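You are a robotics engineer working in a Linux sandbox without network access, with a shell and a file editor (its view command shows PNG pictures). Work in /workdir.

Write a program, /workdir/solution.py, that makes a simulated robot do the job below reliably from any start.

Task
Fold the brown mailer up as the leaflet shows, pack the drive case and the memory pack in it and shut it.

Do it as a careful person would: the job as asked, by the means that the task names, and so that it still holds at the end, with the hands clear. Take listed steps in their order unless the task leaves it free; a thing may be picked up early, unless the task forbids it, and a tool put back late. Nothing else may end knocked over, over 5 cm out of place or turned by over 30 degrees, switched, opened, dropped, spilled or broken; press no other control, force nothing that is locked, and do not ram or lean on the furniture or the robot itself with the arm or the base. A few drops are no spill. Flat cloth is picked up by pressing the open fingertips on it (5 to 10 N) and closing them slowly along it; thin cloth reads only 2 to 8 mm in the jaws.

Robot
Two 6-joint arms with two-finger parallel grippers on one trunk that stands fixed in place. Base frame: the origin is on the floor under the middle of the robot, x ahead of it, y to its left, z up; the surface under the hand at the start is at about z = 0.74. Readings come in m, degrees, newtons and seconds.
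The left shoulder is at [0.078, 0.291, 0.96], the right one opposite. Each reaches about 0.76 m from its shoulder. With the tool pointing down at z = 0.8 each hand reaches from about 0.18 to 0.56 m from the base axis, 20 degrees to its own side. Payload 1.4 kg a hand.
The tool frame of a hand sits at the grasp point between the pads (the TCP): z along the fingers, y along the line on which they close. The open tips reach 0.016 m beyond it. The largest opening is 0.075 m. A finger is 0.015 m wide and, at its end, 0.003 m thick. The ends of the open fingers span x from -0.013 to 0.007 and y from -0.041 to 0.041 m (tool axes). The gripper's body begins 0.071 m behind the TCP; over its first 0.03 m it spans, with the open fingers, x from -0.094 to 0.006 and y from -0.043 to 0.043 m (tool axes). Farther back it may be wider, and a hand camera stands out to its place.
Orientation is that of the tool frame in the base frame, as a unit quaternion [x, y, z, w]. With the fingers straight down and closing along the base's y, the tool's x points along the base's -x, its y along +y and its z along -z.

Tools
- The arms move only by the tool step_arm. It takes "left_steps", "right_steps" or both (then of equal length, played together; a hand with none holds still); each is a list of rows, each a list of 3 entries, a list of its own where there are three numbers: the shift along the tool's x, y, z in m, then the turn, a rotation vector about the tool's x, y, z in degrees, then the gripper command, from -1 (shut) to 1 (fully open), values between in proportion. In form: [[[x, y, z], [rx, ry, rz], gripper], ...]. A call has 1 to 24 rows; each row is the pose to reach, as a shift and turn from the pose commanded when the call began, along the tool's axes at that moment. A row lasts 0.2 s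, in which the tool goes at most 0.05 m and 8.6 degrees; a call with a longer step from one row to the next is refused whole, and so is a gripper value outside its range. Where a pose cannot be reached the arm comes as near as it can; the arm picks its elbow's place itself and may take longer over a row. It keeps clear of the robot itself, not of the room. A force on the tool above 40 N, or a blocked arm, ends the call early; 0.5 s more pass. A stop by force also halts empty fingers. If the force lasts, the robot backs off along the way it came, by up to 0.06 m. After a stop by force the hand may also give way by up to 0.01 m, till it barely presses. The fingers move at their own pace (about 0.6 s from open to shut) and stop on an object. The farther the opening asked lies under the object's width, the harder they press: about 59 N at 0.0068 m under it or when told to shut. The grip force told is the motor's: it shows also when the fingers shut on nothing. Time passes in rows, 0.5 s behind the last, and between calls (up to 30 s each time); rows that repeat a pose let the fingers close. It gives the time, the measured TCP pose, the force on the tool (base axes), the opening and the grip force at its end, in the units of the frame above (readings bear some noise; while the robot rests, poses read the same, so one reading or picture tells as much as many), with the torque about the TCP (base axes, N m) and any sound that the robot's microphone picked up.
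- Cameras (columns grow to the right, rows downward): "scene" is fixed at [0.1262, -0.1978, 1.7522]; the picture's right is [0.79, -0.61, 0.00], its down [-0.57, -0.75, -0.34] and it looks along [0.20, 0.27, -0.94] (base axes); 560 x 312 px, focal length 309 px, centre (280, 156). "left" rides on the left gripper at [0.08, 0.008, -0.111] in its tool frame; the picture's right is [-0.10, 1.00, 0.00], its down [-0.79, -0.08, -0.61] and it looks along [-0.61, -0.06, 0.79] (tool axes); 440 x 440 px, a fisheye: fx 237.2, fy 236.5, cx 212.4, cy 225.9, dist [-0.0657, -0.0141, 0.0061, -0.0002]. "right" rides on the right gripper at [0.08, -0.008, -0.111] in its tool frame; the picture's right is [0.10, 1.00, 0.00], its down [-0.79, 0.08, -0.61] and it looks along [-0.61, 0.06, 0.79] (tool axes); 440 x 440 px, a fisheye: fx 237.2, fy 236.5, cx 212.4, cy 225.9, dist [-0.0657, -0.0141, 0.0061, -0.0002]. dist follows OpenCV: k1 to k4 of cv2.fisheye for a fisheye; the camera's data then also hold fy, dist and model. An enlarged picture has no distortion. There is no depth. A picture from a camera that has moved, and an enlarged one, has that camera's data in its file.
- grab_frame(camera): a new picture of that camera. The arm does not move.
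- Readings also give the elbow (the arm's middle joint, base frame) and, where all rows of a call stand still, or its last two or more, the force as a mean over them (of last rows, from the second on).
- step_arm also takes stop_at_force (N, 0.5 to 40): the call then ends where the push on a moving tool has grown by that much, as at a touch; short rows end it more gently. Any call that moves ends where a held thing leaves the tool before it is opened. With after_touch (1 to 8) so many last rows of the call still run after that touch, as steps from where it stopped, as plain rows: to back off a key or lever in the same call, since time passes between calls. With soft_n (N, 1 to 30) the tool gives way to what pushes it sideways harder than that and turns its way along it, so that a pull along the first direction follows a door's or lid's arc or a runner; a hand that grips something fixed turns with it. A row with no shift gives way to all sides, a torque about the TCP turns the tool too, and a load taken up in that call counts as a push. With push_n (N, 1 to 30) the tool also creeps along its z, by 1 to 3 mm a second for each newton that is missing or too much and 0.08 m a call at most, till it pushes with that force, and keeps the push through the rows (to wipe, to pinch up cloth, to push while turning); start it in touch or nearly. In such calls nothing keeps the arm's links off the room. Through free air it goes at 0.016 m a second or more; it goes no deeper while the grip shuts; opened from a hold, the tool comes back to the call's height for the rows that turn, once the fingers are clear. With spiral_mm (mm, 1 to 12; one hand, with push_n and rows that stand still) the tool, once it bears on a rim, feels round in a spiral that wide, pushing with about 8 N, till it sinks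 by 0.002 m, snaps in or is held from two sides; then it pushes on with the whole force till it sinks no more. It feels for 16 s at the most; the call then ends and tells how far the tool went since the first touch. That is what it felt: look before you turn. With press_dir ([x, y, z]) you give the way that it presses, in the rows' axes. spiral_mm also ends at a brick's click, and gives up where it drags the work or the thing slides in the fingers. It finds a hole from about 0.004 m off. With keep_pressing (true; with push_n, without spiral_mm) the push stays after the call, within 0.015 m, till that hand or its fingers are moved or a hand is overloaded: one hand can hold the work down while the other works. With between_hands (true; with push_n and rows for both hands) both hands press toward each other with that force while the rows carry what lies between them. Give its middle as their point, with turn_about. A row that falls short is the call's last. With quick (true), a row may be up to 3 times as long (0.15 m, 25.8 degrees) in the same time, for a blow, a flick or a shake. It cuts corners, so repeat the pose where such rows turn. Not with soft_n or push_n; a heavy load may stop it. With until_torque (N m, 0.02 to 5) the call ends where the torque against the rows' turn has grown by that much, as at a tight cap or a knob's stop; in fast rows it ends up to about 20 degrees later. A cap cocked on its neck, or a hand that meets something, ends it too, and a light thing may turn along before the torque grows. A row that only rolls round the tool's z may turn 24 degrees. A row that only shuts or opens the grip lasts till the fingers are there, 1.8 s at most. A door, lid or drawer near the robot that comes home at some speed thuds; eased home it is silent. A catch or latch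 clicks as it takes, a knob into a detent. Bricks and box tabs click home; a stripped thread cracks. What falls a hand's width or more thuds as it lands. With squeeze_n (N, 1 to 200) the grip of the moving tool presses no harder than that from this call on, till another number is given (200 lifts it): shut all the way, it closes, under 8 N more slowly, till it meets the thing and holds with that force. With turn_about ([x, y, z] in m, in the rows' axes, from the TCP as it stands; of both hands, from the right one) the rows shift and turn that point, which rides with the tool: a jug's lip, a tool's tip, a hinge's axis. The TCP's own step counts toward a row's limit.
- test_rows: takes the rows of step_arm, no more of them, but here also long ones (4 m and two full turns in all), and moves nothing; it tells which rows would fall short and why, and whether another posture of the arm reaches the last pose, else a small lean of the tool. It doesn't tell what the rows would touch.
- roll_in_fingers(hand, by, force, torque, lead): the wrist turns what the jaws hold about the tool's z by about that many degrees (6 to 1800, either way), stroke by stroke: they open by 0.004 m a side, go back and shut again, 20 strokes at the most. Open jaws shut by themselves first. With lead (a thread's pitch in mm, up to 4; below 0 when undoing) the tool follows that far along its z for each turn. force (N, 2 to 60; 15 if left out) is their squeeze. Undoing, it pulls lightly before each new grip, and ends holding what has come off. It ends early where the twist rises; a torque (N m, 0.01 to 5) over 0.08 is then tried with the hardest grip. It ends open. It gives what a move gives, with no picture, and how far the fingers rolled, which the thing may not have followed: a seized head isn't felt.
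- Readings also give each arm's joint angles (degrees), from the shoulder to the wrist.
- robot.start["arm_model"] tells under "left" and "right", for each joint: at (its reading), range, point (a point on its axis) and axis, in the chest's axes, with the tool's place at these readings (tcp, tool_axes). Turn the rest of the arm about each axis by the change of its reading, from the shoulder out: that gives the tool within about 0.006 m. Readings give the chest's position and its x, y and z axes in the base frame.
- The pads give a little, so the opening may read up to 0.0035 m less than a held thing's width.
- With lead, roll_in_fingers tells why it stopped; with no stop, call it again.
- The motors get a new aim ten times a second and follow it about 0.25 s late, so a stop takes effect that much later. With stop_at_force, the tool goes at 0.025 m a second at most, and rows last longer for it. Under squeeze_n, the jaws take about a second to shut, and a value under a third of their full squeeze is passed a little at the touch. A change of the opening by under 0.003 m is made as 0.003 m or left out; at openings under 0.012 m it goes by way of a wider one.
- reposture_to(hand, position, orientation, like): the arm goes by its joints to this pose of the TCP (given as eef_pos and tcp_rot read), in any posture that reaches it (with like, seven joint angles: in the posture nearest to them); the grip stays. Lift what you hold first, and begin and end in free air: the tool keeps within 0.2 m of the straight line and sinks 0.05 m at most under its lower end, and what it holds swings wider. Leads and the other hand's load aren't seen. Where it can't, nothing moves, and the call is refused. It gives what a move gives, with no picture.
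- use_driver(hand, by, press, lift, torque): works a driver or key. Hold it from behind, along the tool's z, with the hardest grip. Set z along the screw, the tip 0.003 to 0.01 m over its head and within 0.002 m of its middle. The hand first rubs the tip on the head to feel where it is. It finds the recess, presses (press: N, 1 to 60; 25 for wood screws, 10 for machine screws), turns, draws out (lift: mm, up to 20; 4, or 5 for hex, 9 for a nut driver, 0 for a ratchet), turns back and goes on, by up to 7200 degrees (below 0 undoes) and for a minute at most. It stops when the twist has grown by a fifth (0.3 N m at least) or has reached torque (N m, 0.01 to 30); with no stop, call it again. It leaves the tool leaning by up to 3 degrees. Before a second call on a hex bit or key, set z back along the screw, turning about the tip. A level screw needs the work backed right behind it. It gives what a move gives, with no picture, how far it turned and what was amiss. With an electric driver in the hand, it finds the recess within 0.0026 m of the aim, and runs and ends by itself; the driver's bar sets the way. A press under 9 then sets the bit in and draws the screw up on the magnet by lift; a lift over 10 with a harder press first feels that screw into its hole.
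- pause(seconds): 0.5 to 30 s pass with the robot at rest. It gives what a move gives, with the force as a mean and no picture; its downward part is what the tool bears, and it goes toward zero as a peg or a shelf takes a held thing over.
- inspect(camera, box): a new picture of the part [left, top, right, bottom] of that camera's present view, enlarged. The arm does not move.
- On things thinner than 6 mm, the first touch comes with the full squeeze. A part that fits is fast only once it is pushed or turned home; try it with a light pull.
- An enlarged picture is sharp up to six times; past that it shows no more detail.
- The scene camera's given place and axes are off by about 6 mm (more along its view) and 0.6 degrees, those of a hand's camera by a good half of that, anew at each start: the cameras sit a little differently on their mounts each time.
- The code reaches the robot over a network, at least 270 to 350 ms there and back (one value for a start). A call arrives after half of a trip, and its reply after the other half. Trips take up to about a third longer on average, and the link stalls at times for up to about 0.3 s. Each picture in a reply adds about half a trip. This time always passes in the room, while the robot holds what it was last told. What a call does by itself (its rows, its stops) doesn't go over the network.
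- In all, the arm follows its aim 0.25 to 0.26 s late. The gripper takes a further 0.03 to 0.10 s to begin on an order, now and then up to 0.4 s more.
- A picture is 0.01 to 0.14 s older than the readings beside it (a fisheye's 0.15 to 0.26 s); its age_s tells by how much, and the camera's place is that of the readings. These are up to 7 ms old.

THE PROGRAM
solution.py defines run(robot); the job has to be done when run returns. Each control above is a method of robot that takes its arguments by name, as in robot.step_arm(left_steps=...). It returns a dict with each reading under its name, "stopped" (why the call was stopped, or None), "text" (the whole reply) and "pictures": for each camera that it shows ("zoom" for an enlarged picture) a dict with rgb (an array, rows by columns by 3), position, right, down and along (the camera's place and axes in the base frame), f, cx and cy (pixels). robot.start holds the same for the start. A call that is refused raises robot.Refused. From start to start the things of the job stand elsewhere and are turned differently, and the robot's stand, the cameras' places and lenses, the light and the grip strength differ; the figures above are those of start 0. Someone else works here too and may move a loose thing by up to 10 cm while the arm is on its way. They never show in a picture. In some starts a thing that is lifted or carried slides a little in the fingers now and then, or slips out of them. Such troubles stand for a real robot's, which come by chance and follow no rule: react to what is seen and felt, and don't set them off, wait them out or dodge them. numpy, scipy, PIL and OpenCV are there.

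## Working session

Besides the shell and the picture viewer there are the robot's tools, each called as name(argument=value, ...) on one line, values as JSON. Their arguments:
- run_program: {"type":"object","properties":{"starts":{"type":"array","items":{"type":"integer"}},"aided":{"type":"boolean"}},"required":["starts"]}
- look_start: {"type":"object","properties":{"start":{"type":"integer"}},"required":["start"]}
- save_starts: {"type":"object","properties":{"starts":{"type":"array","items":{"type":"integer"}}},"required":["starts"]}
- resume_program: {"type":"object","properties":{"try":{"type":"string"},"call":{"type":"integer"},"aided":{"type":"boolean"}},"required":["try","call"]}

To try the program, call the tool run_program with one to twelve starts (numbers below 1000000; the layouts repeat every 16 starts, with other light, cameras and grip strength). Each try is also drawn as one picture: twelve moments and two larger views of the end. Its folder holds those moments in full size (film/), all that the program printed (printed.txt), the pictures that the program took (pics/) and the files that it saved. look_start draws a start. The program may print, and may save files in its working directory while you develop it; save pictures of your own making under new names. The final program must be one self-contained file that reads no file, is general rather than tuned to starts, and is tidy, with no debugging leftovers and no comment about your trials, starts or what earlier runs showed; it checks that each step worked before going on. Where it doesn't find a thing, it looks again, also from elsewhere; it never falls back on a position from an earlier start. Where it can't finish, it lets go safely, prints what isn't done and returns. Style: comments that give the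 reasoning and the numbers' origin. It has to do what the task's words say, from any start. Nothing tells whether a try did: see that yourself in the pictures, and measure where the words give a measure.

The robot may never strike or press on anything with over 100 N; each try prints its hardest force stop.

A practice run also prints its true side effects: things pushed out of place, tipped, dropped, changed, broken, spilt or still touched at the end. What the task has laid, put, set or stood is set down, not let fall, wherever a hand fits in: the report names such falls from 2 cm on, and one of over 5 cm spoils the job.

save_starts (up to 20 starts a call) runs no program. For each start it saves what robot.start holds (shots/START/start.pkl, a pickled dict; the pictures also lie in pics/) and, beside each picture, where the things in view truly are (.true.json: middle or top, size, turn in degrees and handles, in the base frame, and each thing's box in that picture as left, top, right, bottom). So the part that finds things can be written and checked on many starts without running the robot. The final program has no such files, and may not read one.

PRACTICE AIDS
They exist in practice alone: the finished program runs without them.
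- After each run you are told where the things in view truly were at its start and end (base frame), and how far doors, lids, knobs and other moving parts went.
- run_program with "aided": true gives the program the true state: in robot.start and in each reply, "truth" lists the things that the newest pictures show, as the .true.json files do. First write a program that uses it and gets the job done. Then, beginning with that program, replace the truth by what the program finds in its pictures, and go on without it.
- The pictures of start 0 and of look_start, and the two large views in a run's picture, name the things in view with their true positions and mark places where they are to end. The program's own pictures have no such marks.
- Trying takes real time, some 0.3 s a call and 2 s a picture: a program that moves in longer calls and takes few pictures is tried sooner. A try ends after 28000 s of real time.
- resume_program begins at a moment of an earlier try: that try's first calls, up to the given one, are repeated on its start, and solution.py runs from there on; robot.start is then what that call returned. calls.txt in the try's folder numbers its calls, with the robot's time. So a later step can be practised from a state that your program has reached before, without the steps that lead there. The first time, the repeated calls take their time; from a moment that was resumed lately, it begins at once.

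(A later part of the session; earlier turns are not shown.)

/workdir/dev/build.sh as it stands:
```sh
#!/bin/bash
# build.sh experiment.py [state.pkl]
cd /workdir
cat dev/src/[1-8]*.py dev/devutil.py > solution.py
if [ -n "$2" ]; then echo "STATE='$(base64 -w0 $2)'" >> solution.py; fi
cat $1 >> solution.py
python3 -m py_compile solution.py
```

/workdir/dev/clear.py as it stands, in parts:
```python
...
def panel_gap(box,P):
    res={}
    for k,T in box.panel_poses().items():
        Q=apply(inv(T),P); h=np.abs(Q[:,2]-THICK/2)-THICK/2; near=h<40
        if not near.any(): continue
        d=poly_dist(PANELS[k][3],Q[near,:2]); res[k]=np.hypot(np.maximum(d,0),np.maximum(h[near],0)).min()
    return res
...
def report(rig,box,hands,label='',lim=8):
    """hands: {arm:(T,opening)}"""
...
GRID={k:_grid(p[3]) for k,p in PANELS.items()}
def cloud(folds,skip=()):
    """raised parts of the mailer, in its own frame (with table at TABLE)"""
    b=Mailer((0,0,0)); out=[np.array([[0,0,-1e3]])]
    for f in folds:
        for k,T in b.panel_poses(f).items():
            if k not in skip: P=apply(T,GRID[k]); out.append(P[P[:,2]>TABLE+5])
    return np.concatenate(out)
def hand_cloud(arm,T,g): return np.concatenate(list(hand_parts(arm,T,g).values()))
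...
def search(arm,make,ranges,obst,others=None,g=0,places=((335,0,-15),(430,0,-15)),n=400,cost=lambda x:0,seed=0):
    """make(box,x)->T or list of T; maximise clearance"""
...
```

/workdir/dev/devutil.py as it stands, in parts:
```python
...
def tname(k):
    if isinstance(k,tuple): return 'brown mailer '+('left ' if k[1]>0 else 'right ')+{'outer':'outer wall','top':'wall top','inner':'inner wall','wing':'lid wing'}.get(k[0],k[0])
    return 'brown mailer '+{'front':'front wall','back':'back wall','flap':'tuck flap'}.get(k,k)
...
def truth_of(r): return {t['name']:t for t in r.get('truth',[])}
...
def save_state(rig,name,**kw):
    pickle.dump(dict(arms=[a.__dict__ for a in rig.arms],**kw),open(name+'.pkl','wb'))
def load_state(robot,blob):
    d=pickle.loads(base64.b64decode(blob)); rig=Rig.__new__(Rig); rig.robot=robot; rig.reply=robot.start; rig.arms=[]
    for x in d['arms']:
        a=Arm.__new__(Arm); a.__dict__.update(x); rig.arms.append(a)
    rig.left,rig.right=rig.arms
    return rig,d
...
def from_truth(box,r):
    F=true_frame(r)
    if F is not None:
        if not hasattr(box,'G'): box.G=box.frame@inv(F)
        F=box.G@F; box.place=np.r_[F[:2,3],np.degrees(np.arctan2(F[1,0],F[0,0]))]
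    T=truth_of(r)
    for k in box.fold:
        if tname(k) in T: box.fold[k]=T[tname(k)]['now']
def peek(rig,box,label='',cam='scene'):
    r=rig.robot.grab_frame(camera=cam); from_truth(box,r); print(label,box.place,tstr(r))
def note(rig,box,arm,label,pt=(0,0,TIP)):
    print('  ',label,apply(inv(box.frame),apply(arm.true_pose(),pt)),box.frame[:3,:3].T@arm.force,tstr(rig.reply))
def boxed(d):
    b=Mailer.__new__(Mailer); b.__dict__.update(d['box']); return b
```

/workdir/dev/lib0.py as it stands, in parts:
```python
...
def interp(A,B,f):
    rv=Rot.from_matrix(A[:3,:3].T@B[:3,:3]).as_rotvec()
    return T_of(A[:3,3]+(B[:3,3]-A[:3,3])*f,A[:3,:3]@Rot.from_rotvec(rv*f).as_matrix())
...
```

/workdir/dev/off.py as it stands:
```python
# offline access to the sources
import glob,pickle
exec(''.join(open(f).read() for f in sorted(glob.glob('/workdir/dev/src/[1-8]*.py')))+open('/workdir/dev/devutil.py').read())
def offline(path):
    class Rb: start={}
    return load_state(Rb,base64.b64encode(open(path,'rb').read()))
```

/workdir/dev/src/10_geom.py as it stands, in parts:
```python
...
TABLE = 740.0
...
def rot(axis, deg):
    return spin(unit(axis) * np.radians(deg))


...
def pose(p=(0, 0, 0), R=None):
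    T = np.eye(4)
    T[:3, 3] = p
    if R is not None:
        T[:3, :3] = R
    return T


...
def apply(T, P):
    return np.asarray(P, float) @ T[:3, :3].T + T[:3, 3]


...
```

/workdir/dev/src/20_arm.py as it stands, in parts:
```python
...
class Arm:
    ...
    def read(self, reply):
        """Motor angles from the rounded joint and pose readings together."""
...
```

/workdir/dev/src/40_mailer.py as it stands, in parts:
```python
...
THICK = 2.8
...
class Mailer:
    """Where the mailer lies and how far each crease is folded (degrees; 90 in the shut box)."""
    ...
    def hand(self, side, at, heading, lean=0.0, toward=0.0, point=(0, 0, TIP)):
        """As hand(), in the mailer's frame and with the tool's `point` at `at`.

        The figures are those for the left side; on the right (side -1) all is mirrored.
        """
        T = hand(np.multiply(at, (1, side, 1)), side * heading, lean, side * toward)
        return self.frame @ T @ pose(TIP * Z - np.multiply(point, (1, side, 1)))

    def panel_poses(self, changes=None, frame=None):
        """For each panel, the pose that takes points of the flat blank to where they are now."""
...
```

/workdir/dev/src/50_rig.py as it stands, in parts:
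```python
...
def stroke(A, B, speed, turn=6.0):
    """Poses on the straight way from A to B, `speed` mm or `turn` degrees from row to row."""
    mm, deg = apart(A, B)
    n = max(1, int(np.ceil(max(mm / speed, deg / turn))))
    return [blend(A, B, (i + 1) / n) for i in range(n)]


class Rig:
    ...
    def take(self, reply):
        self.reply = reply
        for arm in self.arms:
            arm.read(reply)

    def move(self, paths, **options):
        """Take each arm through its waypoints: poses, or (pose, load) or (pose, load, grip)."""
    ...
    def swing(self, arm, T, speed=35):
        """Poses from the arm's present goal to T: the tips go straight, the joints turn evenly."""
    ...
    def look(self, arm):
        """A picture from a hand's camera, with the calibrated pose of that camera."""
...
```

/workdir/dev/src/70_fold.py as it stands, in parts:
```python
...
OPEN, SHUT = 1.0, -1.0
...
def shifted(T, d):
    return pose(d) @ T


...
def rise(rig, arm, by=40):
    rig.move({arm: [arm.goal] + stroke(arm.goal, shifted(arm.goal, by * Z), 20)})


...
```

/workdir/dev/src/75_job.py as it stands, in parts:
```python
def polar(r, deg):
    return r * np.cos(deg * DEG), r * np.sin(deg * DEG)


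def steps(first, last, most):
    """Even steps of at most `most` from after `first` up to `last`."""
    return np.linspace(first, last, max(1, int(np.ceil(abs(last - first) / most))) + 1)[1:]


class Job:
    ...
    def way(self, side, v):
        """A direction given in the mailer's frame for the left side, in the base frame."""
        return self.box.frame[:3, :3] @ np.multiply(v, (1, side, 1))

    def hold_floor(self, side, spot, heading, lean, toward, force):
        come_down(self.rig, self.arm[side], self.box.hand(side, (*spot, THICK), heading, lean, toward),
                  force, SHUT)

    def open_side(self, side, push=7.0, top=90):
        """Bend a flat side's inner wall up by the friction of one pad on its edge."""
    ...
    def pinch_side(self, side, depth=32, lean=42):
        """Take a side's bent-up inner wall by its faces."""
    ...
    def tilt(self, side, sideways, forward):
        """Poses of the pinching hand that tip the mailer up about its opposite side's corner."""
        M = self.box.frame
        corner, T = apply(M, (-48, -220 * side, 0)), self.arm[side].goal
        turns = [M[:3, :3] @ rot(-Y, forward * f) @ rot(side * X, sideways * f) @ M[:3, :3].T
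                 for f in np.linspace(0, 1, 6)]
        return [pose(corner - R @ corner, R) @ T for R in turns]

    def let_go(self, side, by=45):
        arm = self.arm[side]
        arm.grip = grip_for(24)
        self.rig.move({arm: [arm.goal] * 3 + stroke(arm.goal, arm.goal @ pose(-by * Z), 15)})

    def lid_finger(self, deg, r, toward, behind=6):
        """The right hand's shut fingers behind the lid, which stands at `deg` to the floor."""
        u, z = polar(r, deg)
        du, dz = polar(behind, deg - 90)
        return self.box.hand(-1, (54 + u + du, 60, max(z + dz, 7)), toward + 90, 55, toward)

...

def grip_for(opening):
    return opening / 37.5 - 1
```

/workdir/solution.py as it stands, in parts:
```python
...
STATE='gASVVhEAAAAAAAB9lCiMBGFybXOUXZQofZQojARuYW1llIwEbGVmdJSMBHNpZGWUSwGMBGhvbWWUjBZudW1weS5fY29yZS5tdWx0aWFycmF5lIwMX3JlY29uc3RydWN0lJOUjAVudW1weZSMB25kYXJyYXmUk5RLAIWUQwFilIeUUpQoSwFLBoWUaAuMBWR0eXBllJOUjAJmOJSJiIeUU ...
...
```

resume_program(try="026_start3", call=63, aided=true)

```text
start 3: the program ran to its end; ended at 178 s after 19 calls; force stops 0; side effects: mailer is still touched; picture: runs/030_start3/film.png
truly, at the start (base frame, m): brown mailer middle [0.383, -0.011, 0.741], turned -83.0 degrees; drive case middle [0.408, 0.301, 0.748], turned -161.0 degrees; brown mailer inside top [0.387, -0.011, 0.743], turned -83.0 degrees; memory pack middle [0.384, -0.375, 0.748], turned -52.0 degrees; brown mailer right inner wall middle [0.408, -0.201, 0.741], turned to 0.0 degrees (shut 90.0, open 0.0); brown mailer right wall top middle [0.404, -0.168, 0.741], turned to 0.0 degrees (shut 90.0, open 0.0); brown mailer right front ear middle [0.316, -0.135, 0.741], turned to -0.0 degrees (shut 90.0, open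 0.0); brown mailer right outer wall middle [0.4, -0.134, 0.741], turned to -0.0 degrees (shut 90.0, open 0.0); brown mailer left front ear middle [0.286, 0.091, 0.741], turned to -0.0 degrees (shut 90.0, open 0.0); brown mailer right back ear middle [0.481, -0.113, 0.741], turned to 0.0 degrees (shut 90.0, open 0.0); brown mailer left outer wall middle [0.367, 0.112, 0.741], turned to -0.0 degrees (shut 90.0, open 0.0); brown mailer left wall top middle [0.363, 0.145, 0.741], turned to 0.0 degrees (shut 90.0, open 0.0); brown mailer left inner wall middle [0.358, 0.178, 0.741], turned to 0.0 degrees (shut 90.0, open 0.0); brown mailer front wall middle [0.3, -0.022, 0.741], turned to 0.0 degrees (shut 90.0, open 0.0); brown mailer back wall middle [0.467, 0.0, 0.741], turned to -0.0 degrees (shut 90.0, open 0.0); brown mailer left back ear middle [0.451, 0.112, 0.741], turned to 0.0 degrees (shut 90.0, open 0.0)
truly, at the end (base frame, m): brown mailer middle [0.44, -0.023, 0.741], turned -107.0 degrees; drive case middle [0.408, 0.301, 0.748], turned -161.0 degrees; brown mailer inside top [0.444, -0.025, 0.743], turned -107.0 degrees; memory pack middle [0.384, -0.375, 0.748], turned -52.0 degrees; brown mailer back wall middle [0.517, -0.047, 0.757], turned to 30.6 degrees (shut 90.0, open 0.0); brown mailer left front ear middle [0.394, 0.109, 0.742], turned to 1.3 degrees (shut 90.0, open 0.0); brown mailer front wall middle [0.359, 0.001, 0.742], turned to 0.1 degrees (shut 90.0, open 0.0); brown mailer left outer wall middle [0.476, 0.095, 0.742], turned to 0.7 degrees (shut 90.0, open 0.0); brown mailer left back ear middle [0.549, 0.062, 0.757], turned to 1.2 degrees (shut 90.0, open 0.0); brown mailer left wall top middle [0.486, 0.128, 0.743], turned to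 5.0 degrees (shut 90.0, open 0.0); brown mailer right outer wall middle [0.404, -0.142, 0.742], turned to 0.9 degrees (shut 90.0, open 0.0); brown mailer right back ear middle [0.483, -0.155, 0.756], turned to 0.0 degrees (shut 90.0, open 0.0); brown mailer left inner wall middle [0.494, 0.154, 0.76], turned to 28.3 degrees (shut 90.0, open 0.0); brown mailer lid middle [0.585, -0.068, 0.8], turned to 0.6 degrees (shut 90.0, open 0.0); brown mailer right front ear middle [0.327, -0.108, 0.742], turned to 1.0 degrees (shut 90.0, open 0.0); brown mailer right wall top middle [0.394, -0.174, 0.743], turned to 9.7 degrees (shut 90.0, open 0.0)
truly, parts that move: brown mailer right inner wall turns from 90 (shut) to 0 (open) degrees: 0 at the start, 0 to 34.5 on the way, 26.2 at the end; brown mailer right wall top turns from 90 (shut) to 0 (open) degrees: 0 at the start, 0 to 12.6 on the way, 9.7 at the end; brown mailer right front ear turns from 90 (shut) to 0 (open) degrees: -0 at the start, -0 to 1 on the way, 1 at the end; brown mailer right outer wall turns from 90 (shut) to 0 (open) degrees: -0 at the start, -0 to 6.5 on the way, 0.9 at the end; brown mailer left front ear turns from 90 (shut) to 0 (open) degrees: -0 at the start, -0 to 3.8 on the way, 1.3 at the end; brown mailer right back ear turns from 90 (shut) to 0 (open) degrees: 0 at the start, 0 to 0 on the way, 0 at the end; brown mailer left outer wall turns from 90 (shut) to 0 (open) degrees: -0 at the start, -0 to 4.8 on the way, 0.7 at the end; brown mailer left wall top turns from 90 (shut) to 0 (open) degrees: 0 at the start, 0 to 5 on the way, 5 at the end
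shifted [422.  -16.5 -15.5] [432 -18 742 y-16 t0] front=1 back=31 feL=1 beL=1 topL=5 feR=1 outerR=2 topR=12 innerR=34
lowered [430.  -21.9 -16.6] [440 -24 742 y-17 t0] back=31 feL=1 topL=5 innerL=28 feR=1 outerR=2 topR=13 innerR=34
let go [430.  -21.7 -16.6] [440 -23 741 y-17 t0] back=31 feL=1 topL=5 innerL=28 feR=1 topR=10 innerR=26
   hold [ 9.8  9.  -2.7] [ 0.3  0.7 22.2] [440 -23 741 y-17 t0] back=31 feL=1 beL=1 topL=5 feR=1 topR=10
   finger [-110.5   30.1    5.6] [-1.7  0.2  0.6] [440 -23 741 y-17 t0] back=31 feL=1 beL=1 topL=5 feR=1 topR=10
   20 [-74.7  22.2  34.9] [-0.1 -0.6 -2.2] [440 -23 741 y-17 t0] back=31 feL=1 beL=1 topL=5 feR=1 topR=10
   40 [-56.7  26.3  50.3] [-1.2 -0.1 -0.8] [440 -23 741 y-17 t0] back=31 feL=1 beL=1 topL=5 innerL=28 feR=1 topR=10
   70 [-47.4  42.3  52.1] [-3.4  4.2  0.1] [440 -23 741 y-17 t0] back=31 feL=1 beL=1 topL=5 innerL=28 feR=1 topR=10
TEXT ['left hand out of reach, approached as far as the arm can: row 3 (row 3: the arm would meet the other arm; short by 0.003 m and 4.0 degrees)']
stopped: None
   100 [-45.9  50.   51.5] [-9.9  8.1  3.6] [440 -23 741 y-17 t0] back=31 feL=1 beL=1 topL=5 innerL=28 feR=1 topR=10
TEXT ['left hand out of reach, approached as far as the arm can: row 1 (row 1: the arm would meet the other arm; short by 0.019 m and 4.0 degrees)']
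stopped: None
   120 [-46.   50.   51.7] [-8.7  7.3  3.3] [440 -23 741 y-17 t0] back=31 feL=1 beL=1 topL=5 innerL=28 feR=1 topR=10
TEXT ['left hand out of reach, approached as far as the arm can: row 1 (row 1: the arm would meet the other arm; short by 0.041 m and 8.0 degrees)']
stopped: None
   142 [-46.   50.   51.7] [-6.7  7.3  2.8] [440 -23 741 y-17 t0] back=31 feL=1 beL=1 topL=5 innerL=28 feR=1 topR=10
TEXT ['left hand out of reach, approached as far as the arm can: row 1 (row 1: the arm would meet the other arm; short by 0.017 m and 4.0 degrees)']
stopped: None
front [430.  -21.7 -16.6] [440 -23 741 y-17 t0] back=31 feL=1 beL=1 topL=5 innerL=28 feR=1 topR=10
```

```bash
cd /workdir
cat dev/e12.py; cat > dev/p4.py <<'EOF'
exec(open('/workdir/dev/off.py').read()); exec(open('/workdir/dev/clear.py').read())
rig,d=offline('/workdir/runs/006_start3/cal.pkl'); L,R=rig.arms
def about(a):
    c=np.array([-54,0,TABLE+1.4]); Rm=rot(-Y,a); return pose(c-Rm@c,Rm)
b=Mailer((0,0,0)); side={('top',1):6,('inner',1):29}
obst=[]
for a in (30,60,85):
    for k,T in b.panel_poses({**side,'front':a,'back':10,'lid':7},about(a)@b.frame).items():
        P=apply(T,GRID[k]); obst.append(P[P[:,2]>TABLE+5])
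obst=np.concatenate(obst)
PL=((335,-10,-15),(430,-10,-15))
print('hold front wall')
for seed in (0,1):
  search(L,lambda b,x:b.hand(1,(x[0],x[1],THICK),*x[2:]),((-88,-76),(20,65),(-130,0),(0,35),(-120,30)),obst,places=PL,seed=seed,cost=lambda x:x[3]/400)
print('hold floor for back stage 2')
obst=cloud([{**side,'front':90,'back':a,'lid':10} for a in (60,90,110,125,135,145)])
for seed in (0,1):
  search(L,lambda b,x:b.hand(1,(x[0],x[1],THICK),*x[2:]),((-30,20),(60,88),(-130,60),(20,60),(-130,-50)),obst,places=PL,seed=seed)
print('hold outer for back stage 2')
for seed in (0,1):
  search(L,lambda b,x:b.hand(1,(x[0],x[1],THICK),*x[2:]),((-20,20),(100,145),(-130,60),(0,50),(-130,-50)),obst,places=PL,seed=seed,cost=lambda x:x[3]/400)
EOF
time python3 dev/p4.py
```

```text
def run(robot):
    rig,d=load_state(robot,STATE); L,R=rig.arms; box=boxed(d); J=Job(rig,box)
    from_truth(box,rig.reply)
    J.hold_floor(-1,(0,15),-20,20,-80,20)
    from_truth(box,rig.reply)
    J.open_side(1); peek(rig,box,'opened')
    J.pinch_side(1)
    rise(rig,R,60)
    J.raise_back()
    peek(rig,box,'raised')
    save_state(rig,'s',box=box.__dict__)
hold front wall
0.62 [-78.  50. -88.  24. -49.] {'card': 10, 'table': 50, 'hand': 99, 'joint': 33, 'base': 19}
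0.62 [-83.  41. -86.  35. -65.] {'card': 10, 'table': 40, 'hand': 99, 'joint': 27, 'base': 20}
hold floor for back stage 2
0.12 [ -2.  79.  56.  40. -58.] {'card': 1, 'table': 14, 'hand': 99, 'joint': 41, 'base': 79}
0.1 [ -17.   85.  -28.   32. -116.] {'card': 1, 'table': 43, 'hand': 99, 'joint': 15, 'base': 149}
hold outer for back stage 2
0.92 [-15. 145.   0.  32. -73.] {'card': 14, 'table': 43, 'hand': 99, 'joint': 56, 'base': 95}
0.95 [ 16. 145.   4.  32. -71.] {'card': 15, 'table': 42, 'hand': 99, 'joint': 54, 'base': 121}
real	0m17.859s
user	0m17.526s
sys	0m0.145s
```

```bash
cd /workdir; python3 - <<'EOF'
p='/workdir/dev/src/75_job.py'; s=open(p).read()
i=s.index("    def lid_finger"); j=s.index("def grip_for")
s=s[:i]+'''    def lid_finger(self, deg, r, toward, hinge=54, behind=6):
        """The right hand's shut fingers behind the lid, which stands at `deg` to the table."""
        u, z = polar(r, deg)
        du, dz = polar(behind, deg - 90)
        return self.box.hand(-1, (hinge + u + du, 60, max(z + dz, 7)), toward + 90, 55, toward)

    def get_under_lid(self):
        rig, box, left, right = self.rig, self.box, self.rig.left, self.rig.right
        tilts = self.tilt(1, 7, 7)
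        under = self.lid_finger(0, 181, -70)
        beside = shifted(under, self.way(-1, (0, 25, 8)))
        right.grip = SHUT
        rig.move({left: tilts, right: rig.swing(right, shifted(beside, 70 * Z))})
        rig.move({right: stroke(right.goal, beside, 20) + stroke(beside, under, 8)})
        rig.move({left: tilts[::-1]})
        self.let_go(1)
        rise(rig, left, 50)

    def crease_front(self, top=92):
        rig, box, left, right = self.rig, self.box, self.rig.left, self.rig.right
        self.hold_floor(1, (-80, 45), -88, 28, -55, 16)
        note(rig,box,left,'hold')
        def at(a):
            return self.lid_finger(a, 289, -70 - a / 5, -54)
        for aa in (steps(2,20,3),steps(20,60,4),steps(60,top,4)):
            rig.move({right: [at(a) for a in aa]})
            note(rig,box,right,aa[-1])
        rig.move({right: [at(a) for a in steps(top, 0, 6)]})
        note(rig,box,right,'down')
        # The wall springs up under the finger, which goes with it and then off its edge.
        T = left.goal
        path = [(T, -f * Z) for f in (10, 5)]
        for a in steps(0, 45, 7):
            u, z = polar(26, a)
            path.append((shifted(T, self.way(1, (26 - u, 0, z))), -3 * (1 - a / 45) * Z))
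        rig.move({left: path + stroke(path[-1][0], shifted(path[-1][0], self.way(1, (10, 0, 50))), 15)})

    def raise_back(self, top=80):
        rig, box, left, right = self.rig, self.box, self.rig.left, self.rig.right
        self.hold_floor(1, (-10, 0), -90, 25, -80, 16)
        note(rig,box,left,'hold')
        rig.move({right: [(self.lid_finger(a, 181, -70 - a / 4), self.way(1, rot(-Y, a) @ (0, 0, 1.5)))
                          for a in steps(4, top, 4)]})
        note(rig,box,right,top)
        rig.move({right: [self.lid_finger(a, 181, -70 - a / 4) for a in steps(top, top - 48, 6)]})
        rig.move({right: stroke(right.goal, shifted(right.goal, self.way(-1, (25, 60, 0))), 15)})

    def front_finger(self, deg, r=47):
        """The left hand's shut fingers against the outside of the front wall."""
        u, z = polar(r, deg)
        du, dz = polar(3, deg - 90)
        return self.box.hand(1, (-54 - u - du, 55, z + dz), -90, 35, np.interp(deg, (50, 110), (-50, -85)))


'''+s[j:]
open(p,'w').write(s)
EOF
cat > dev/p4.py <<'EOF'
exec(open('/workdir/dev/off.py').read()); exec(open('/workdir/dev/clear.py').read())
rig,d=offline('/workdir/runs/006_start3/cal.pkl'); L,R=rig.arms
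for x0 in (335,430):
  b=Mailer((x0,-15,-15)); L.last=L.home;R.last=R.home; J=Job(rig,b)
  for a in (30,60,92):
    report(rig,b,{R:(J.lid_finger(a,289,-70-a/5,-54),0),L:(b.hand(1,(-80,45,THICK),-88,28,-55),0)},f'lift {a}')
for x0 in (370,):
  b=Mailer((x0,-15,-15)); b.fold['back']=31;L.last=L.home;R.last=R.home; J=Job(rig,b)
  for a in (20,40,60,80,100,120,145):
    T=J.front_finger(a); P=hand_cloud(L,T,0)
    for f in np.arange(a+50,a-10,-1):
        b.fold['front']=f
        g=panel_gap(b,P)
        if min(g.get('front',9),g.get(('front ear',1),9))<0.5: break
    report(rig,b,{L:(T,0),R:(b.hand(-1,(15,15,THICK),0,35,-90),0)},f'{a} wall {f}')
EOF
python3 dev/p4.py
```

```text
lift 30 | R q=[3, 33, 103, 5, 46, 48] | L q=[51, 20, 143, -13, 80, -48] tip(front:0) fing(front:5) base:17 | hands 202 links 217
lift 60 | R q=[8, 7, 112, 23, 46, 47] | L q=[51, 20, 143, -13, 80, -48] tip(front:0) fing(front:5) base:17 | hands 193 links 189
lift 92 | R q=[22, -22, 129, 29, 51, 56] | L q=[51, 20, 143, -13, 80, -48] tip(front:0) fing(front:5) base:17 | hands 142 links 111
lift 30 | R q=[2, 53, 68, 21, 46, 48] | L q=[39, 30, 126, -3, 75, -60] tip(front:0) fing(front:5) | hands 202 links 219
lift 60 | R q=[6, 28, 85, 31, 45, 45] | L q=[39, 30, 126, -3, 75, -60] tip(front:0) fing(front:5) | hands 193 links 189
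lift 92 | R q=[16, -1, 111, 30, 47, 49] | L q=[39, 30, 126, -3, 75, -60] tip(front:0) fing(front:5) | hands 142 links 116
20 wall 38 | L q=[47, 17, 151, -24, 79, -54] fing(front:0) base:28 | R q=[24, 40, 117, -2, 64, 46] tip(floor:0) fing(floor:6,lid:6) | hands 83 links 154
40 wall 50 | L q=[46, 13, 149, -18, 78, -55] tip(front:2) fing(front:0) | R q=[24, 40, 117, -2, 64, 46] tip(floor:0) fing(floor:6,lid:6) | hands 85 links 155
60 wall 65 | L q=[42, 13, 144, -11, 73, -57] tip(front:1) fing(front:0) | R q=[24, 40, 117, -2, 64, 46] tip(floor:0) fing(floor:6,lid:6) | hands 90 links 147
80 wall 82 | L q=[37, 16, 135, 0, 65, -61] tip(front:0) fing(front:0) | R q=[24, 40, 117, -2, 64, 46] tip(floor:0) fing(floor:6,lid:6) | hands 94 links 135
100 wall 103 | L q=[33, 22, 124, 12, 59, -65] tip(front:0) fing(front:2) | R q=[24, 40, 117, -2, 64, 46] tip(floor:0) fing(floor:6,lid:6) | hands 79 links 120
120 wall 124 | L q=[32, 28, 116, 19, 57, -68] tip(front:0) fing(front:4) | R q=[24, 40, 117, -2, 64, 46] tip(floor:0) fing(floor:6,lid:6) | hands 66 links 108
145 wall 150 | L q=[31, 32, 113, 19, 57, -69] tip(front:0) fing(front:7) | R q=[24, 40, 117, -2, 64, 46] tip(floor:0) fing(floor:6,lid:6) | hands 55 links 101
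```

```bash
cd /workdir; cat > dev/e17.py <<'EOF'
def run(robot):
    rig,d=load_state(robot,STATE); L,R=rig.arms; box=boxed(d); J=Job(rig,box)
    from_truth(box,rig.reply)
    J.hold_floor(-1,(0,15),-20,20,-80,20)
    from_truth(box,rig.reply)
    J.open_side(1); peek(rig,box,'opened')
    J.pinch_side(1)
    rise(rig,R,60)
    J.get_under_lid(); peek(rig,box,'under')
    J.crease_front(); peek(rig,box,'front creased')
    J.raise_back(); peek(rig,box,'raised')
    rise(rig,L,70); peek(rig,box,'free')
    save_state(rig,'s',box=box.__dict__)
EOF
dev/build.sh dev/e17.py runs/016_start3/s0.pkl
```

```text
(no output)
```

resume_program(try="016_start3", call=31, aided=true)

```text
start 3: the program ran to its end; ended at 139 s after 28 calls; force stops 0; side effects: none; picture: runs/031_start3/film.png
truly, at the start (base frame, m): brown mailer middle [0.383, -0.011, 0.741], turned -83.0 degrees; drive case middle [0.408, 0.301, 0.748], turned -161.0 degrees; brown mailer inside top [0.387, -0.011, 0.743], turned -83.0 degrees; memory pack middle [0.384, -0.375, 0.748], turned -52.0 degrees; brown mailer right inner wall middle [0.408, -0.201, 0.741], turned to 0.0 degrees (shut 90.0, open 0.0); brown mailer right wall top middle [0.404, -0.168, 0.741], turned to 0.0 degrees (shut 90.0, open 0.0); brown mailer right front ear middle [0.316, -0.135, 0.741], turned to -0.0 degrees (shut 90.0, open 0.0); brown mailer right outer wall middle [0.4, -0.134, 0.741], turned to -0.0 degrees (shut 90.0, open 0.0); brown mailer left front ear middle [0.286, 0.091, 0.741], turned to -0.0 degrees (shut 90.0, open 0.0); brown mailer right back ear middle [0.481, -0.113, 0.741], turned to 0.0 degrees (shut 90.0, open 0.0); brown mailer left outer wall middle [0.367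, 0.112, 0.741], turned to -0.0 degrees (shut 90.0, open 0.0); brown mailer left wall top middle [0.363, 0.145, 0.741], turned to 0.0 degrees (shut 90.0, open 0.0); brown mailer left inner wall middle [0.358, 0.178, 0.741], turned to 0.0 degrees (shut 90.0, open 0.0); brown mailer front wall middle [0.3, -0.022, 0.741], turned to 0.0 degrees (shut 90.0, open 0.0); brown mailer back wall middle [0.467, 0.0, 0.741], turned to -0.0 degrees (shut 90.0, open 0.0); brown mailer left back ear middle [0.451, 0.112, 0.741], turned to 0.0 degrees (shut 90.0, open 0.0)
truly, at the end (base frame, m): brown mailer middle [0.386, -0.008, 0.742], turned -97.0 degrees; drive case middle [0.408, 0.301, 0.748], turned -161.0 degrees; brown mailer inside top [0.39, -0.008, 0.743], turned -97.0 degrees; memory pack middle [0.384, -0.375, 0.748], turned -52.0 degrees; brown mailer front wall middle [0.306, 0.002, 0.757], turned to 30.5 degrees (shut 90.0, open 0.0); brown mailer back wall middle [0.47, -0.018, 0.741], turned to -0.0 degrees (shut 90.0, open 0.0); brown mailer right lid wing middle [0.54, -0.131, 0.742], turned to 0.0 degrees (shut 90.0, open 0.0); brown mailer left outer wall middle [0.401, 0.116, 0.742], turned to 0.6 degrees (shut 90.0, open 0.0); brown mailer left front ear middle [0.321, 0.115, 0.757], turned to 1.3 degrees (shut 90.0, open 0.0); brown mailer right outer wall middle [0.371, -0.131, 0.742], turned to 0.6 degrees (shut 90.0, open 0.0); brown mailer right front ear middle [0.294, -0.111, 0.757], turned to 1.1 degrees (shut 90.0, open 0.0); brown mailer left back ear middle [0.482, 0.095, 0.742], turned to 1.3 degrees (shut 90.0, open 0.0); brown mailer right back ear middle [0.455, -0.13, 0.742], turned to 0.0 degrees (shut 90.0, open 0.0); brown mailer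 left wall top middle [0.405, 0.149, 0.742], turned to 5.3 degrees (shut 90.0, open 0.0); mailer leaflet middle [0.761, -0.103, 0.873], turned -91.0 degrees; brown mailer tuck flap middle [0.631, -0.037, 0.743], turned to 1.4 degrees (shut 90.0, open 0.0)
truly, parts that move: brown mailer right inner wall turns from 90 (shut) to 0 (open) degrees: 0 at the start, 0 to 0 on the way, 0 at the end; brown mailer right wall top turns from 90 (shut) to 0 (open) degrees: 0 at the start, 0 to 0.3 on the way, 0.3 at the end; brown mailer right front ear turns from 90 (shut) to 0 (open) degrees: -0 at the start, -0 to 1.1 on the way, 1.1 at the end; brown mailer right outer wall turns from 90 (shut) to 0 (open) degrees: -0 at the start, -0 to 0.6 on the way, 0.6 at the end; brown mailer left front ear turns from 90 (shut) to 0 (open) degrees: -0 at the start, -0 to 2 on the way, 1.3 at the end; brown mailer right back ear turns from 90 (shut) to 0 (open) degrees: 0 at the start, 0 to 0 on the way, 0 at the end; brown mailer left outer wall turns from 90 (shut) to 0 (open) degrees: -0 at the start, -0 to 4.1 on the way, 0.6 at the end; brown mailer left wall top turns from 90 (shut) to 0 (open) degrees: 0 at the start, 0 to 15.8 on the way, 5.3 at the end
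   top [ -0.7 176.3  56.5] [-0.7  4.3  5.4] [385 -14 741 y-14 t0] topL=14 innerL=59
opened [375.2 -12.4 -13.6] [385 -14 741 y-14 t0] topL=5 innerL=27
under [374.2 -12.6 -12. ] [384 -14 745 y-12 t2] back=2 lid=2 feL=1 beL=1 topL=5 innerL=28
   hold [-84.9  46.5   1. ] [-0.8 -1.4 18.7] [384 -14 744 y-12 t2] front=2 back=2 lid=2 feL=1 topL=5 innerL=28 feR=1
   20.0 [218.2 -65.9  79.1] [ 0.8  0.2 -0.2] [384 -13 753 y-11 t12] front=12 back=8 lid=5 feL=1 beL=1 outerL=1 topL=5 innerL=28 feR=1
   60.0 [100.6 -65.1 239. ] [ 4.3 -0.4 -0.4] [368 -7 784 y-10 t52] front=51 back=10 lid=6 feL=1 beL=1 outerL=2 topL=5 innerL=28 feR=1
TEXT ['the left forearm leant on something, up to 5 N']
   92.0 [-45.  -61.3 291.2] [ 4.8 -0.4  1.1] [345 -2 795 y-9 t80] front=80 back=9 lid=12 flap=4 feL=1 beL=1 outerL=2 topL=5 innerL=28 feR=1
   down [234.4 -59.7  13.1] [1.7 0.3 0.2] [385 -8 764 y-9 t24] front=24 flap=1 feL=1 outerL=2 topL=5 innerL=28 feR=1
front creased [378.7  -7.2  -8.6] [389 -9 745 y-9 t3] front=30 flap=1 feL=1 topL=5 innerL=28 feR=1
   hold [-15.2   2.5   0.1] [ 0.5 -0.2 20.1] [386 -8 741 y-7 t0] front=30 flap=1 feL=1 beL=1 topL=5 feR=1
   80 [ 84.1 -60.2 175.6] [ 3.9  1.1 -1.1] [386 -8 741 y-7 t0] front=30 feL=1 beL=1 topL=5 innerL=27 feR=1
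raised [375.8  -6.   -6.7] [386 -8 741 y-7 t0] front=30 feL=1 beL=1 topL=5 feR=1
free [375.8  -6.   -6.7] [386 -8 742 y-7 t0] front=30 flap=1 feL=1 beL=1 topL=5 feR=1
```

```bash
cd /workdir; tail -2 runs/031_start3/calls.txt; python3 - <<'EOF'
p='/workdir/dev/src/75_job.py'; s=open(p).read()
s=s.replace('''

def grip_for''','''
    def overfold_front(self, top, now):
        rig, box, left = self.rig, self.box, self.rig.left
        start = max(now - 22, 14)
        before = shifted(self.front_finger(start), self.way(1, (-22, 5, 0)))
        left.grip = SHUT
        over = shifted(before, (TABLE + 80 - before[2, 3]) * Z)
        rig.move({left: rig.swing(left, over) + stroke(over, before, 15) + stroke(before, self.front_finger(start), 8)})
        for aa in (steps(start, 60, 7), steps(60, 100, 7), steps(100, top, 7)):
            rig.move({left: [(self.front_finger(a), self.way(1, rot(Y, a) @ (0, 0, min(4.5, (a - now + 12) / 10)))) for a in aa]})
            note(rig,box,left,aa[-1])
        rig.move({left: [self.front_finger(a) for a in steps(top, top - 70, 10)]})


def grip_for''',1)
open(p,'w').write(s)
EOF
cat > dev/e18.py <<'EOF'
def run(robot):
    rig,d=load_state(robot,STATE); L,R=rig.arms; box=boxed(d); J=Job(rig,box)
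    rig.move({L:rig.swing(L,hand((300,200,860),-60))})
    J.hold_floor(-1,(10,15),-15,33,-90,22); note(rig,box,R,'hold'); from_truth(box,rig.reply)
    J.overfold_front(125,30); peek(rig,box,'125')
    for top in (140,155):
        a0=top-85
        rig.move({L:[(J.front_finger(a),J.way(1,rot(Y,a)@(0,0,min(4.5,max(0,a-box.fold['front'])/10)))) for a in steps(a0,top,8)]}); note(rig,box,L,top)
        rig.move({L:[J.front_finger(a) for a in steps(top,top-70,10)]}); peek(rig,box,top)
    rig.look(L)
EOF
dev/build.sh dev/e18.py runs/031_start3/s.pkl
```

```text
58 137.9 s step_arm
59 138.4 s grab_frame
```

resume_program(try="031_start3", call=59, aided=true)

```text
start 3: the program ran to its end; ended at 171 s after 15 calls; force stops 0; side effects: mailer is still touched; mailer front is still touched; picture: runs/032_start3/film.png
truly, at the start (base frame, m): brown mailer middle [0.383, -0.011, 0.741], turned -83.0 degrees; drive case middle [0.408, 0.301, 0.748], turned -161.0 degrees; brown mailer inside top [0.387, -0.011, 0.743], turned -83.0 degrees; memory pack middle [0.384, -0.375, 0.748], turned -52.0 degrees; brown mailer right inner wall middle [0.408, -0.201, 0.741], turned to 0.0 degrees (shut 90.0, open 0.0); brown mailer right wall top middle [0.404, -0.168, 0.741], turned to 0.0 degrees (shut 90.0, open 0.0); brown mailer right front ear middle [0.316, -0.135, 0.741], turned to -0.0 degrees (shut 90.0, open 0.0); brown mailer right outer wall middle [0.4, -0.134, 0.741], turned to -0.0 degrees (shut 90.0, open 0.0); brown mailer left front ear middle [0.286, 0.091, 0.741], turned to -0.0 degrees (shut 90.0, open 0.0); brown mailer right back ear middle [0.481, -0.113, 0.741], turned to 0.0 degrees (shut 90.0, open 0.0); brown mailer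 left outer wall middle [0.367, 0.112, 0.741], turned to -0.0 degrees (shut 90.0, open 0.0); brown mailer left wall top middle [0.363, 0.145, 0.741], turned to 0.0 degrees (shut 90.0, open 0.0); brown mailer left inner wall middle [0.358, 0.178, 0.741], turned to 0.0 degrees (shut 90.0, open 0.0); brown mailer front wall middle [0.3, -0.022, 0.741], turned to 0.0 degrees (shut 90.0, open 0.0); brown mailer back wall middle [0.467, 0.0, 0.741], turned to -0.0 degrees (shut 90.0, open 0.0); brown mailer left back ear middle [0.451, 0.112, 0.741], turned to 0.0 degrees (shut 90.0, open 0.0)
truly, at the end (base frame, m): brown mailer middle [0.386, -0.008, 0.741], turned -97.0 degrees; drive case middle [0.408, 0.301, 0.748], turned -161.0 degrees; brown mailer inside top [0.39, -0.008, 0.743], turned -97.0 degrees; memory pack middle [0.384, -0.375, 0.748], turned -52.0 degrees; brown mailer left front ear middle [0.342, 0.112, 0.77], turned to -0.8 degrees (shut 90.0, open 0.0); brown mailer front wall middle [0.328, -0.001, 0.771], turned to 82.6 degrees (shut 90.0, open 0.0); brown mailer back wall middle [0.47, -0.018, 0.742], turned to 0.0 degrees (shut 90.0, open 0.0); brown mailer right outer wall middle [0.371, -0.131, 0.741], turned to 0.0 degrees (shut 90.0, open 0.0); brown mailer left outer wall middle [0.401, 0.115, 0.741], turned to -0.0 degrees (shut 90.0, open 0.0); brown mailer right front ear middle [0.315, -0.114, 0.77], turned to -0.8 degrees (shut 90.0, open 0.0); brown mailer right back ear middle [0.455, -0.13, 0.742], turned to 0.0 degrees (shut 90.0, open 0.0); brown mailer left wall top middle [0.405, 0.149, 0.742], turned to 5.3 degrees (shut 90.0, open 0.0); brown mailer right wall top middle [0.367, -0.164, 0.742], turned to 0.3 degrees (shut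 90.0, open 0.0); brown mailer left inner wall middle [0.408, 0.177, 0.758], turned to 27.4 degrees (shut 90.0, open 0.0); brown mailer left back ear middle [0.482, 0.095, 0.742], turned to 1.2 degrees (shut 90.0, open 0.0); brown mailer lid middle [0.552, -0.028, 0.742], turned to 0.2 degrees (shut 90.0, open 0.0)
truly, parts that move: brown mailer right inner wall turns from 90 (shut) to 0 (open) degrees: 0 at the start, 0 to 0.2 on the way, 0.2 at the end; brown mailer right wall top turns from 90 (shut) to 0 (open) degrees: 0 at the start, 0 to 0.3 on the way, 0.3 at the end; brown mailer right front ear turns from 90 (shut) to 0 (open) degrees: -0 at the start, -9.6 to 1.1 on the way, -0.8 at the end; brown mailer right outer wall turns from 90 (shut) to 0 (open) degrees: -0 at the start, -0 to 0.6 on the way, 0 at the end; brown mailer left front ear turns from 90 (shut) to 0 (open) degrees: -0 at the start, -9.6 to 2 on the way, -0.8 at the end; brown mailer right back ear turns from 90 (shut) to 0 (open) degrees: 0 at the start, 0 to 0 on the way, 0 at the end; brown mailer left outer wall turns from 90 (shut) to 0 (open) degrees: -0 at the start, -0 to 4.1 on the way, -0 at the end; brown mailer left wall top turns from 90 (shut) to 0 (open) degrees: 0 at the start, 0 to 15.8 on the way, 5.3 at the end
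   hold [  3.9 -20.2  -3. ] [ 0.8  1.7 20.7] [386 -8 741 y-7 t0] front=30 feL=1 beL=1 innerL=27 feR=1
   60.0 [-69.4  51.8  44.5] [-2.4  0.2 -4. ] [386 -8 741 y-7 t0] front=73 feL=1 beL=1 topL=5 innerL=27 feR=1
   100.0 [-45.8  52.1  48.9] [-5.9 -0.1  0.1] [386 -8 741 y-7 t0] front=102 feL=1 beL=1 topL=5 innerL=27 feR=1
   125.0 [-28.5  52.5  41.4] [-5.5 -1.1  2. ] [386 -8 741 y-7 t0] front=126 feL=1 beL=1 topL=5 innerL=27
125 [375.8  -6.   -6.7] [386 -8 741 y-7 t0] front=64 feL=1 beL=1 topL=5 innerL=27
   140 [-22.5  55.9  34.3] [-6.2  0.5  6. ] [386 -8 741 y-7 t0] front=137 feL=-4 beL=1 topL=5 innerL=27 feR=-4
140 [375.8  -6.   -6.7] [386 -8 741 y-7 t0] front=72 feL=-1 beL=1 topL=5 innerL=27 feR=-1
   155 [-25.   53.7  28.2] [-5.7  0.4  9.7] [386 -8 741 y-7 t0] front=140 feL=-10 beL=1 topL=5 innerL=27 feR=-10
155 [375.8  -6.   -6.7] [386 -8 741 y-7 t0] front=83 beL=1 topL=5 innerL=27
```

```bash
cd /workdir; cat > dev/e18.py <<'EOF'
def run(robot):
    rig,d=load_state(robot,STATE); L,R=rig.arms; box=boxed(d); J=Job(rig,box)
    rig.move({L:rig.swing(L,hand((300,200,860),-60))})
    J.hold_floor(-1,(10,15),-15,33,-90,22); note(rig,box,R,'hold'); from_truth(box,rig.reply)
    J.overfold_front(125,30)
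    def back(top):
        rig.move({L:[J.front_finger(a) for a in steps(top,50,10)]}); peek(rig,box,'rest')
    back(56)
    def push(top,extra=0):
        rig.move({L:[(J.front_finger(a),J.way(1,rot(Y,a)@(0,0,min(4.5,max(0,a-box.fold['front'])/10)))) for a in steps(50,top,8)]
           +[(J.front_finger(top),J.way(1,rot(Y,top)@(0,0,4.5+f))) for f in steps(0,extra,2)]}); note(rig,box,L,(top,extra))
    def unload(top,extra):
        rig.move({L:[(J.front_finger(top),J.way(1,rot(Y,top)@(0,0,4.5+f))) for f in steps(extra,0,3)]})
    push(125); back(125)
    push(125); rig.take(robot.pause(seconds=15)); note(rig,box,L,'dwell'); back(125)
    rig.take(robot.pause(seconds=15)); note(rig,box,L,'after 15 s')
    for extra in (6,12,20):
        push(145,extra); unload(145,extra); back(145)
    rig.take(robot.pause(seconds=20)); note(rig,box,L,'after 20 s')
EOF
dev/build.sh dev/e18.py runs/031_start3/s.pkl
```

```text
(no output)
```

resume_program(try="031_start3", call=59, aided=true)

```text
start 3: the program ran to its end; ended at 254 s after 30 calls; force stops 0; side effects: mailer is still touched; picture: runs/033_start3/film.png
truly, at the start (base frame, m): brown mailer middle [0.383, -0.011, 0.741], turned -83.0 degrees; drive case middle [0.408, 0.301, 0.748], turned -161.0 degrees; brown mailer inside top [0.387, -0.011, 0.743], turned -83.0 degrees; memory pack middle [0.384, -0.375, 0.748], turned -52.0 degrees; brown mailer right inner wall middle [0.408, -0.201, 0.741], turned to 0.0 degrees (shut 90.0, open 0.0); brown mailer right wall top middle [0.404, -0.168, 0.741], turned to 0.0 degrees (shut 90.0, open 0.0); brown mailer right front ear middle [0.316, -0.135, 0.741], turned to -0.0 degrees (shut 90.0, open 0.0); brown mailer right outer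 wall middle [0.4, -0.134, 0.741], turned to -0.0 degrees (shut 90.0, open 0.0); brown mailer left front ear middle [0.286, 0.091, 0.741], turned to -0.0 degrees (shut 90.0, open 0.0); brown mailer right back ear middle [0.481, -0.113, 0.741], turned to 0.0 degrees (shut 90.0, open 0.0); brown mailer left outer wall middle [0.367, 0.112, 0.741], turned to -0.0 degrees (shut 90.0, open 0.0); brown mailer left wall top middle [0.363, 0.145, 0.741], turned to 0.0 degrees (shut 90.0, open 0.0); brown mailer left inner wall middle [0.358, 0.178, 0.741], turned to 0.0 degrees (shut 90.0, open 0.0); brown mailer front wall middle [0.3, -0.022, 0.741], turned to 0.0 degrees (shut 90.0, open 0.0); brown mailer back wall middle [0.467, 0.0, 0.741], turned to -0.0 degrees (shut 90.0, open 0.0); brown mailer left back ear middle [0.451, 0.112, 0.741], turned to 0.0 degrees (shut 90.0, open 0.0)
truly, at the end (base frame, m): brown mailer middle [0.386, -0.008, 0.741], turned -97.0 degrees; drive case middle [0.408, 0.301, 0.748], turned -161.0 degrees; brown mailer inside top [0.39, -0.008, 0.743], turned -97.0 degrees; memory pack middle [0.384, -0.375, 0.748], turned -52.0 degrees; brown mailer left front ear middle [0.338, 0.112, 0.77], turned to -20.0 degrees (shut 90.0, open 0.0); brown mailer front wall middle [0.332, -0.001, 0.772], turned to 88.6 degrees (shut 90.0, open 0.0); brown mailer back wall middle [0.47, -0.018, 0.742], turned to 0.0 degrees (shut 90.0, open 0.0); brown mailer right outer wall middle [0.371, -0.131, 0.742], turned to 0.0 degrees (shut 90.0, open 0.0); brown mailer right front ear middle [0.31, -0.111, 0.77], turned to -20.0 degrees (shut 90.0, open 0.0); brown mailer right back ear middle [0.455, -0.131, 0.742], turned to 0.0 degrees (shut 90.0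, open 0.0); brown mailer left outer wall middle [0.401, 0.115, 0.742], turned to 0.1 degrees (shut 90.0, open 0.0); brown mailer right wall top middle [0.367, -0.164, 0.742], turned to 0.3 degrees (shut 90.0, open 0.0); brown mailer left wall top middle [0.406, 0.149, 0.742], turned to 5.2 degrees (shut 90.0, open 0.0); brown mailer left back ear middle [0.483, 0.095, 0.742], turned to 1.2 degrees (shut 90.0, open 0.0); brown mailer left inner wall middle [0.409, 0.177, 0.758], turned to 27.4 degrees (shut 90.0, open 0.0); brown mailer lid middle [0.552, -0.028, 0.742], turned to 0.2 degrees (shut 90.0, open 0.0)
truly, parts that move: brown mailer right inner wall turns from 90 (shut) to 0 (open) degrees: 0 at the start, 0 to 0.2 on the way, 0.2 at the end; brown mailer right wall top turns from 90 (shut) to 0 (open) degrees: 0 at the start, 0 to 0.3 on the way, 0.3 at the end; brown mailer right front ear turns from 90 (shut) to 0 (open) degrees: -0 at the start, -42.6 to 1.1 on the way, -20 at the end; brown mailer right outer wall turns from 90 (shut) to 0 (open) degrees: -0 at the start, -0 to 0.6 on the way, 0 at the end; brown mailer left front ear turns from 90 (shut) to 0 (open) degrees: -0 at the start, -42.6 to 1.3 on the way, -20 at the end; brown mailer right back ear turns from 90 (shut) to 0 (open) degrees: 0 at the start, 0 to 0 on the way, 0 at the end; brown mailer left outer wall turns from 90 (shut) to 0 (open) degrees: -0 at the start, -0 to 0.6 on the way, 0.1 at the end; brown mailer left wall top turns from 90 (shut) to 0 (open) degrees: 0 at the start, 0 to 5.3 on the way, 5.2 at the end
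   hold [  4.3 -20.   -2.9] [ 1.   1.6 21.7] [386 -8 741 y-7 t0] front=30 feL=1 beL=1 innerL=27 feR=1
   60.0 [-69.6  52.1  43.9] [-1.6 -0.1 -5.3] [386 -8 741 y-7 t0] front=73 feL=1 beL=1 topL=5 innerL=27 feR=1
   100.0 [-46.4  52.5  48.6] [-6.3 -0.5  1. ] [386 -8 741 y-7 t0] front=101 feL=1 beL=1 topL=5 innerL=27 feR=1
   125.0 [-29.   52.6  41.2] [-5.5 -0.2  2.5] [386 -8 741 y-7 t0] front=125 feL=1 beL=1 topL=5 innerL=27
rest [375.8  -6.   -6.7] [386 -8 741 y-7 t0] front=64 feL=1 beL=1 topL=5 innerL=27
   (125, 0) [-30.   56.8  38.5] [-4.7  0.9  3.5] [386 -8 741 y-7 t0] front=126 beL=1 topL=5 innerL=27
rest [375.8  -6.   -6.7] [386 -8 741 y-7 t0] front=68 beL=1 topL=5 innerL=27
   (125, 0) [-28.9  55.4  38.8] [-4.9 -0.4  2. ] [386 -8 741 y-7 t0] front=128 beL=1 topL=5 innerL=27
   dwell [-28.9  55.3  38.8] [-3.4  0.1  1.5] [386 -8 741 y-7 t0] front=128 beL=1 topL=5 innerL=27
rest [375.8  -6.   -6.7] [386 -8 741 y-7 t0] front=76 beL=1 topL=5 innerL=27
   after 15 s [-86.3  55.2  34.2] [0.5 0.3 0.9] [386 -8 741 y-7 t0] front=76 beL=1 topL=5 innerL=27
   (145, 6) [-19.9  56.4  30.3] [-7.   0.6  9. ] [386 -8 741 y-7 t0] front=142 feL=-14 beL=1 topL=5 innerL=27 feR=-14
rest [375.8  -6.   -6.7] [386 -8 741 y-7 t0] front=81 beL=1 topL=5 innerL=27
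   (145, 12) [-18.   58.6  27.8] [-9.2  0.8 11.2] [386 -8 741 y-7 t0] front=145 feL=-22 beL=1 topL=5 innerL=27 feR=-22
rest [375.8  -6.   -6.7] [386 -8 741 y-7 t0] front=85 feL=-9 beL=1 topL=5 innerL=27 feR=-9
   (145, 20) [-14.4  59.9  23.6] [-12.3  -1.6  15.4] [386 -8 741 y-7 t0] front=151 feL=-42 beL=1 topL=5 innerL=27 feR=-42
rest [376.4  -6.   -6.8] [386 -8 741 y-7 t0] front=89 feL=-20 beL=1 topL=5 innerL=27 feR=-20
   after 20 s [-88.7  55.1  33.5] [ 0.6 -0.4  1.1] [386 -8 741 y-7 t0] front=89 feL=-20 beL=1 topL=5 innerL=27 feR=-20
```

```bash
cd /workdir; cat > dev/e18.py <<'EOF'
def run(robot):
    rig,d=load_state(robot,STATE); L,R=rig.arms; box=boxed(d); J=Job(rig,box)
    rig.move({L:rig.swing(L,hand((300,200,860),-60))})
    J.hold_floor(-1,(10,15),-15,33,-90,22); note(rig,box,R,'hold'); from_truth(box,rig.reply)
    J.overfold_front(125,30)
    def ang(): return truth_of(rig.reply)[tname('front')]['now']
    def back(top):
        rig.move({L:[J.front_finger(a) for a in steps(top,55,15)]}); from_truth(box,rig.reply); print('   rest',ang())
    back(56)
    def push(top,extra=0):
        rig.move({L:[(J.front_finger(a),J.way(1,rot(Y,a)@(0,0,min(4.5,max(0,a-box.fold['front'])/10)))) for a in steps(55,top,12)]})
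    for t in (0,4,8,15,30,30,60):
        push(136); a=ang()
        for s in ([t] if t<=30 else [30,30]):
            if s: rig.take(robot.pause(seconds=s))
        print(t,a,ang(),np.linalg.norm(L.force).round(1),end=''); back(136)
EOF
dev/build.sh dev/e18.py runs/031_start3/s.pkl
```

```text
(no output)
```

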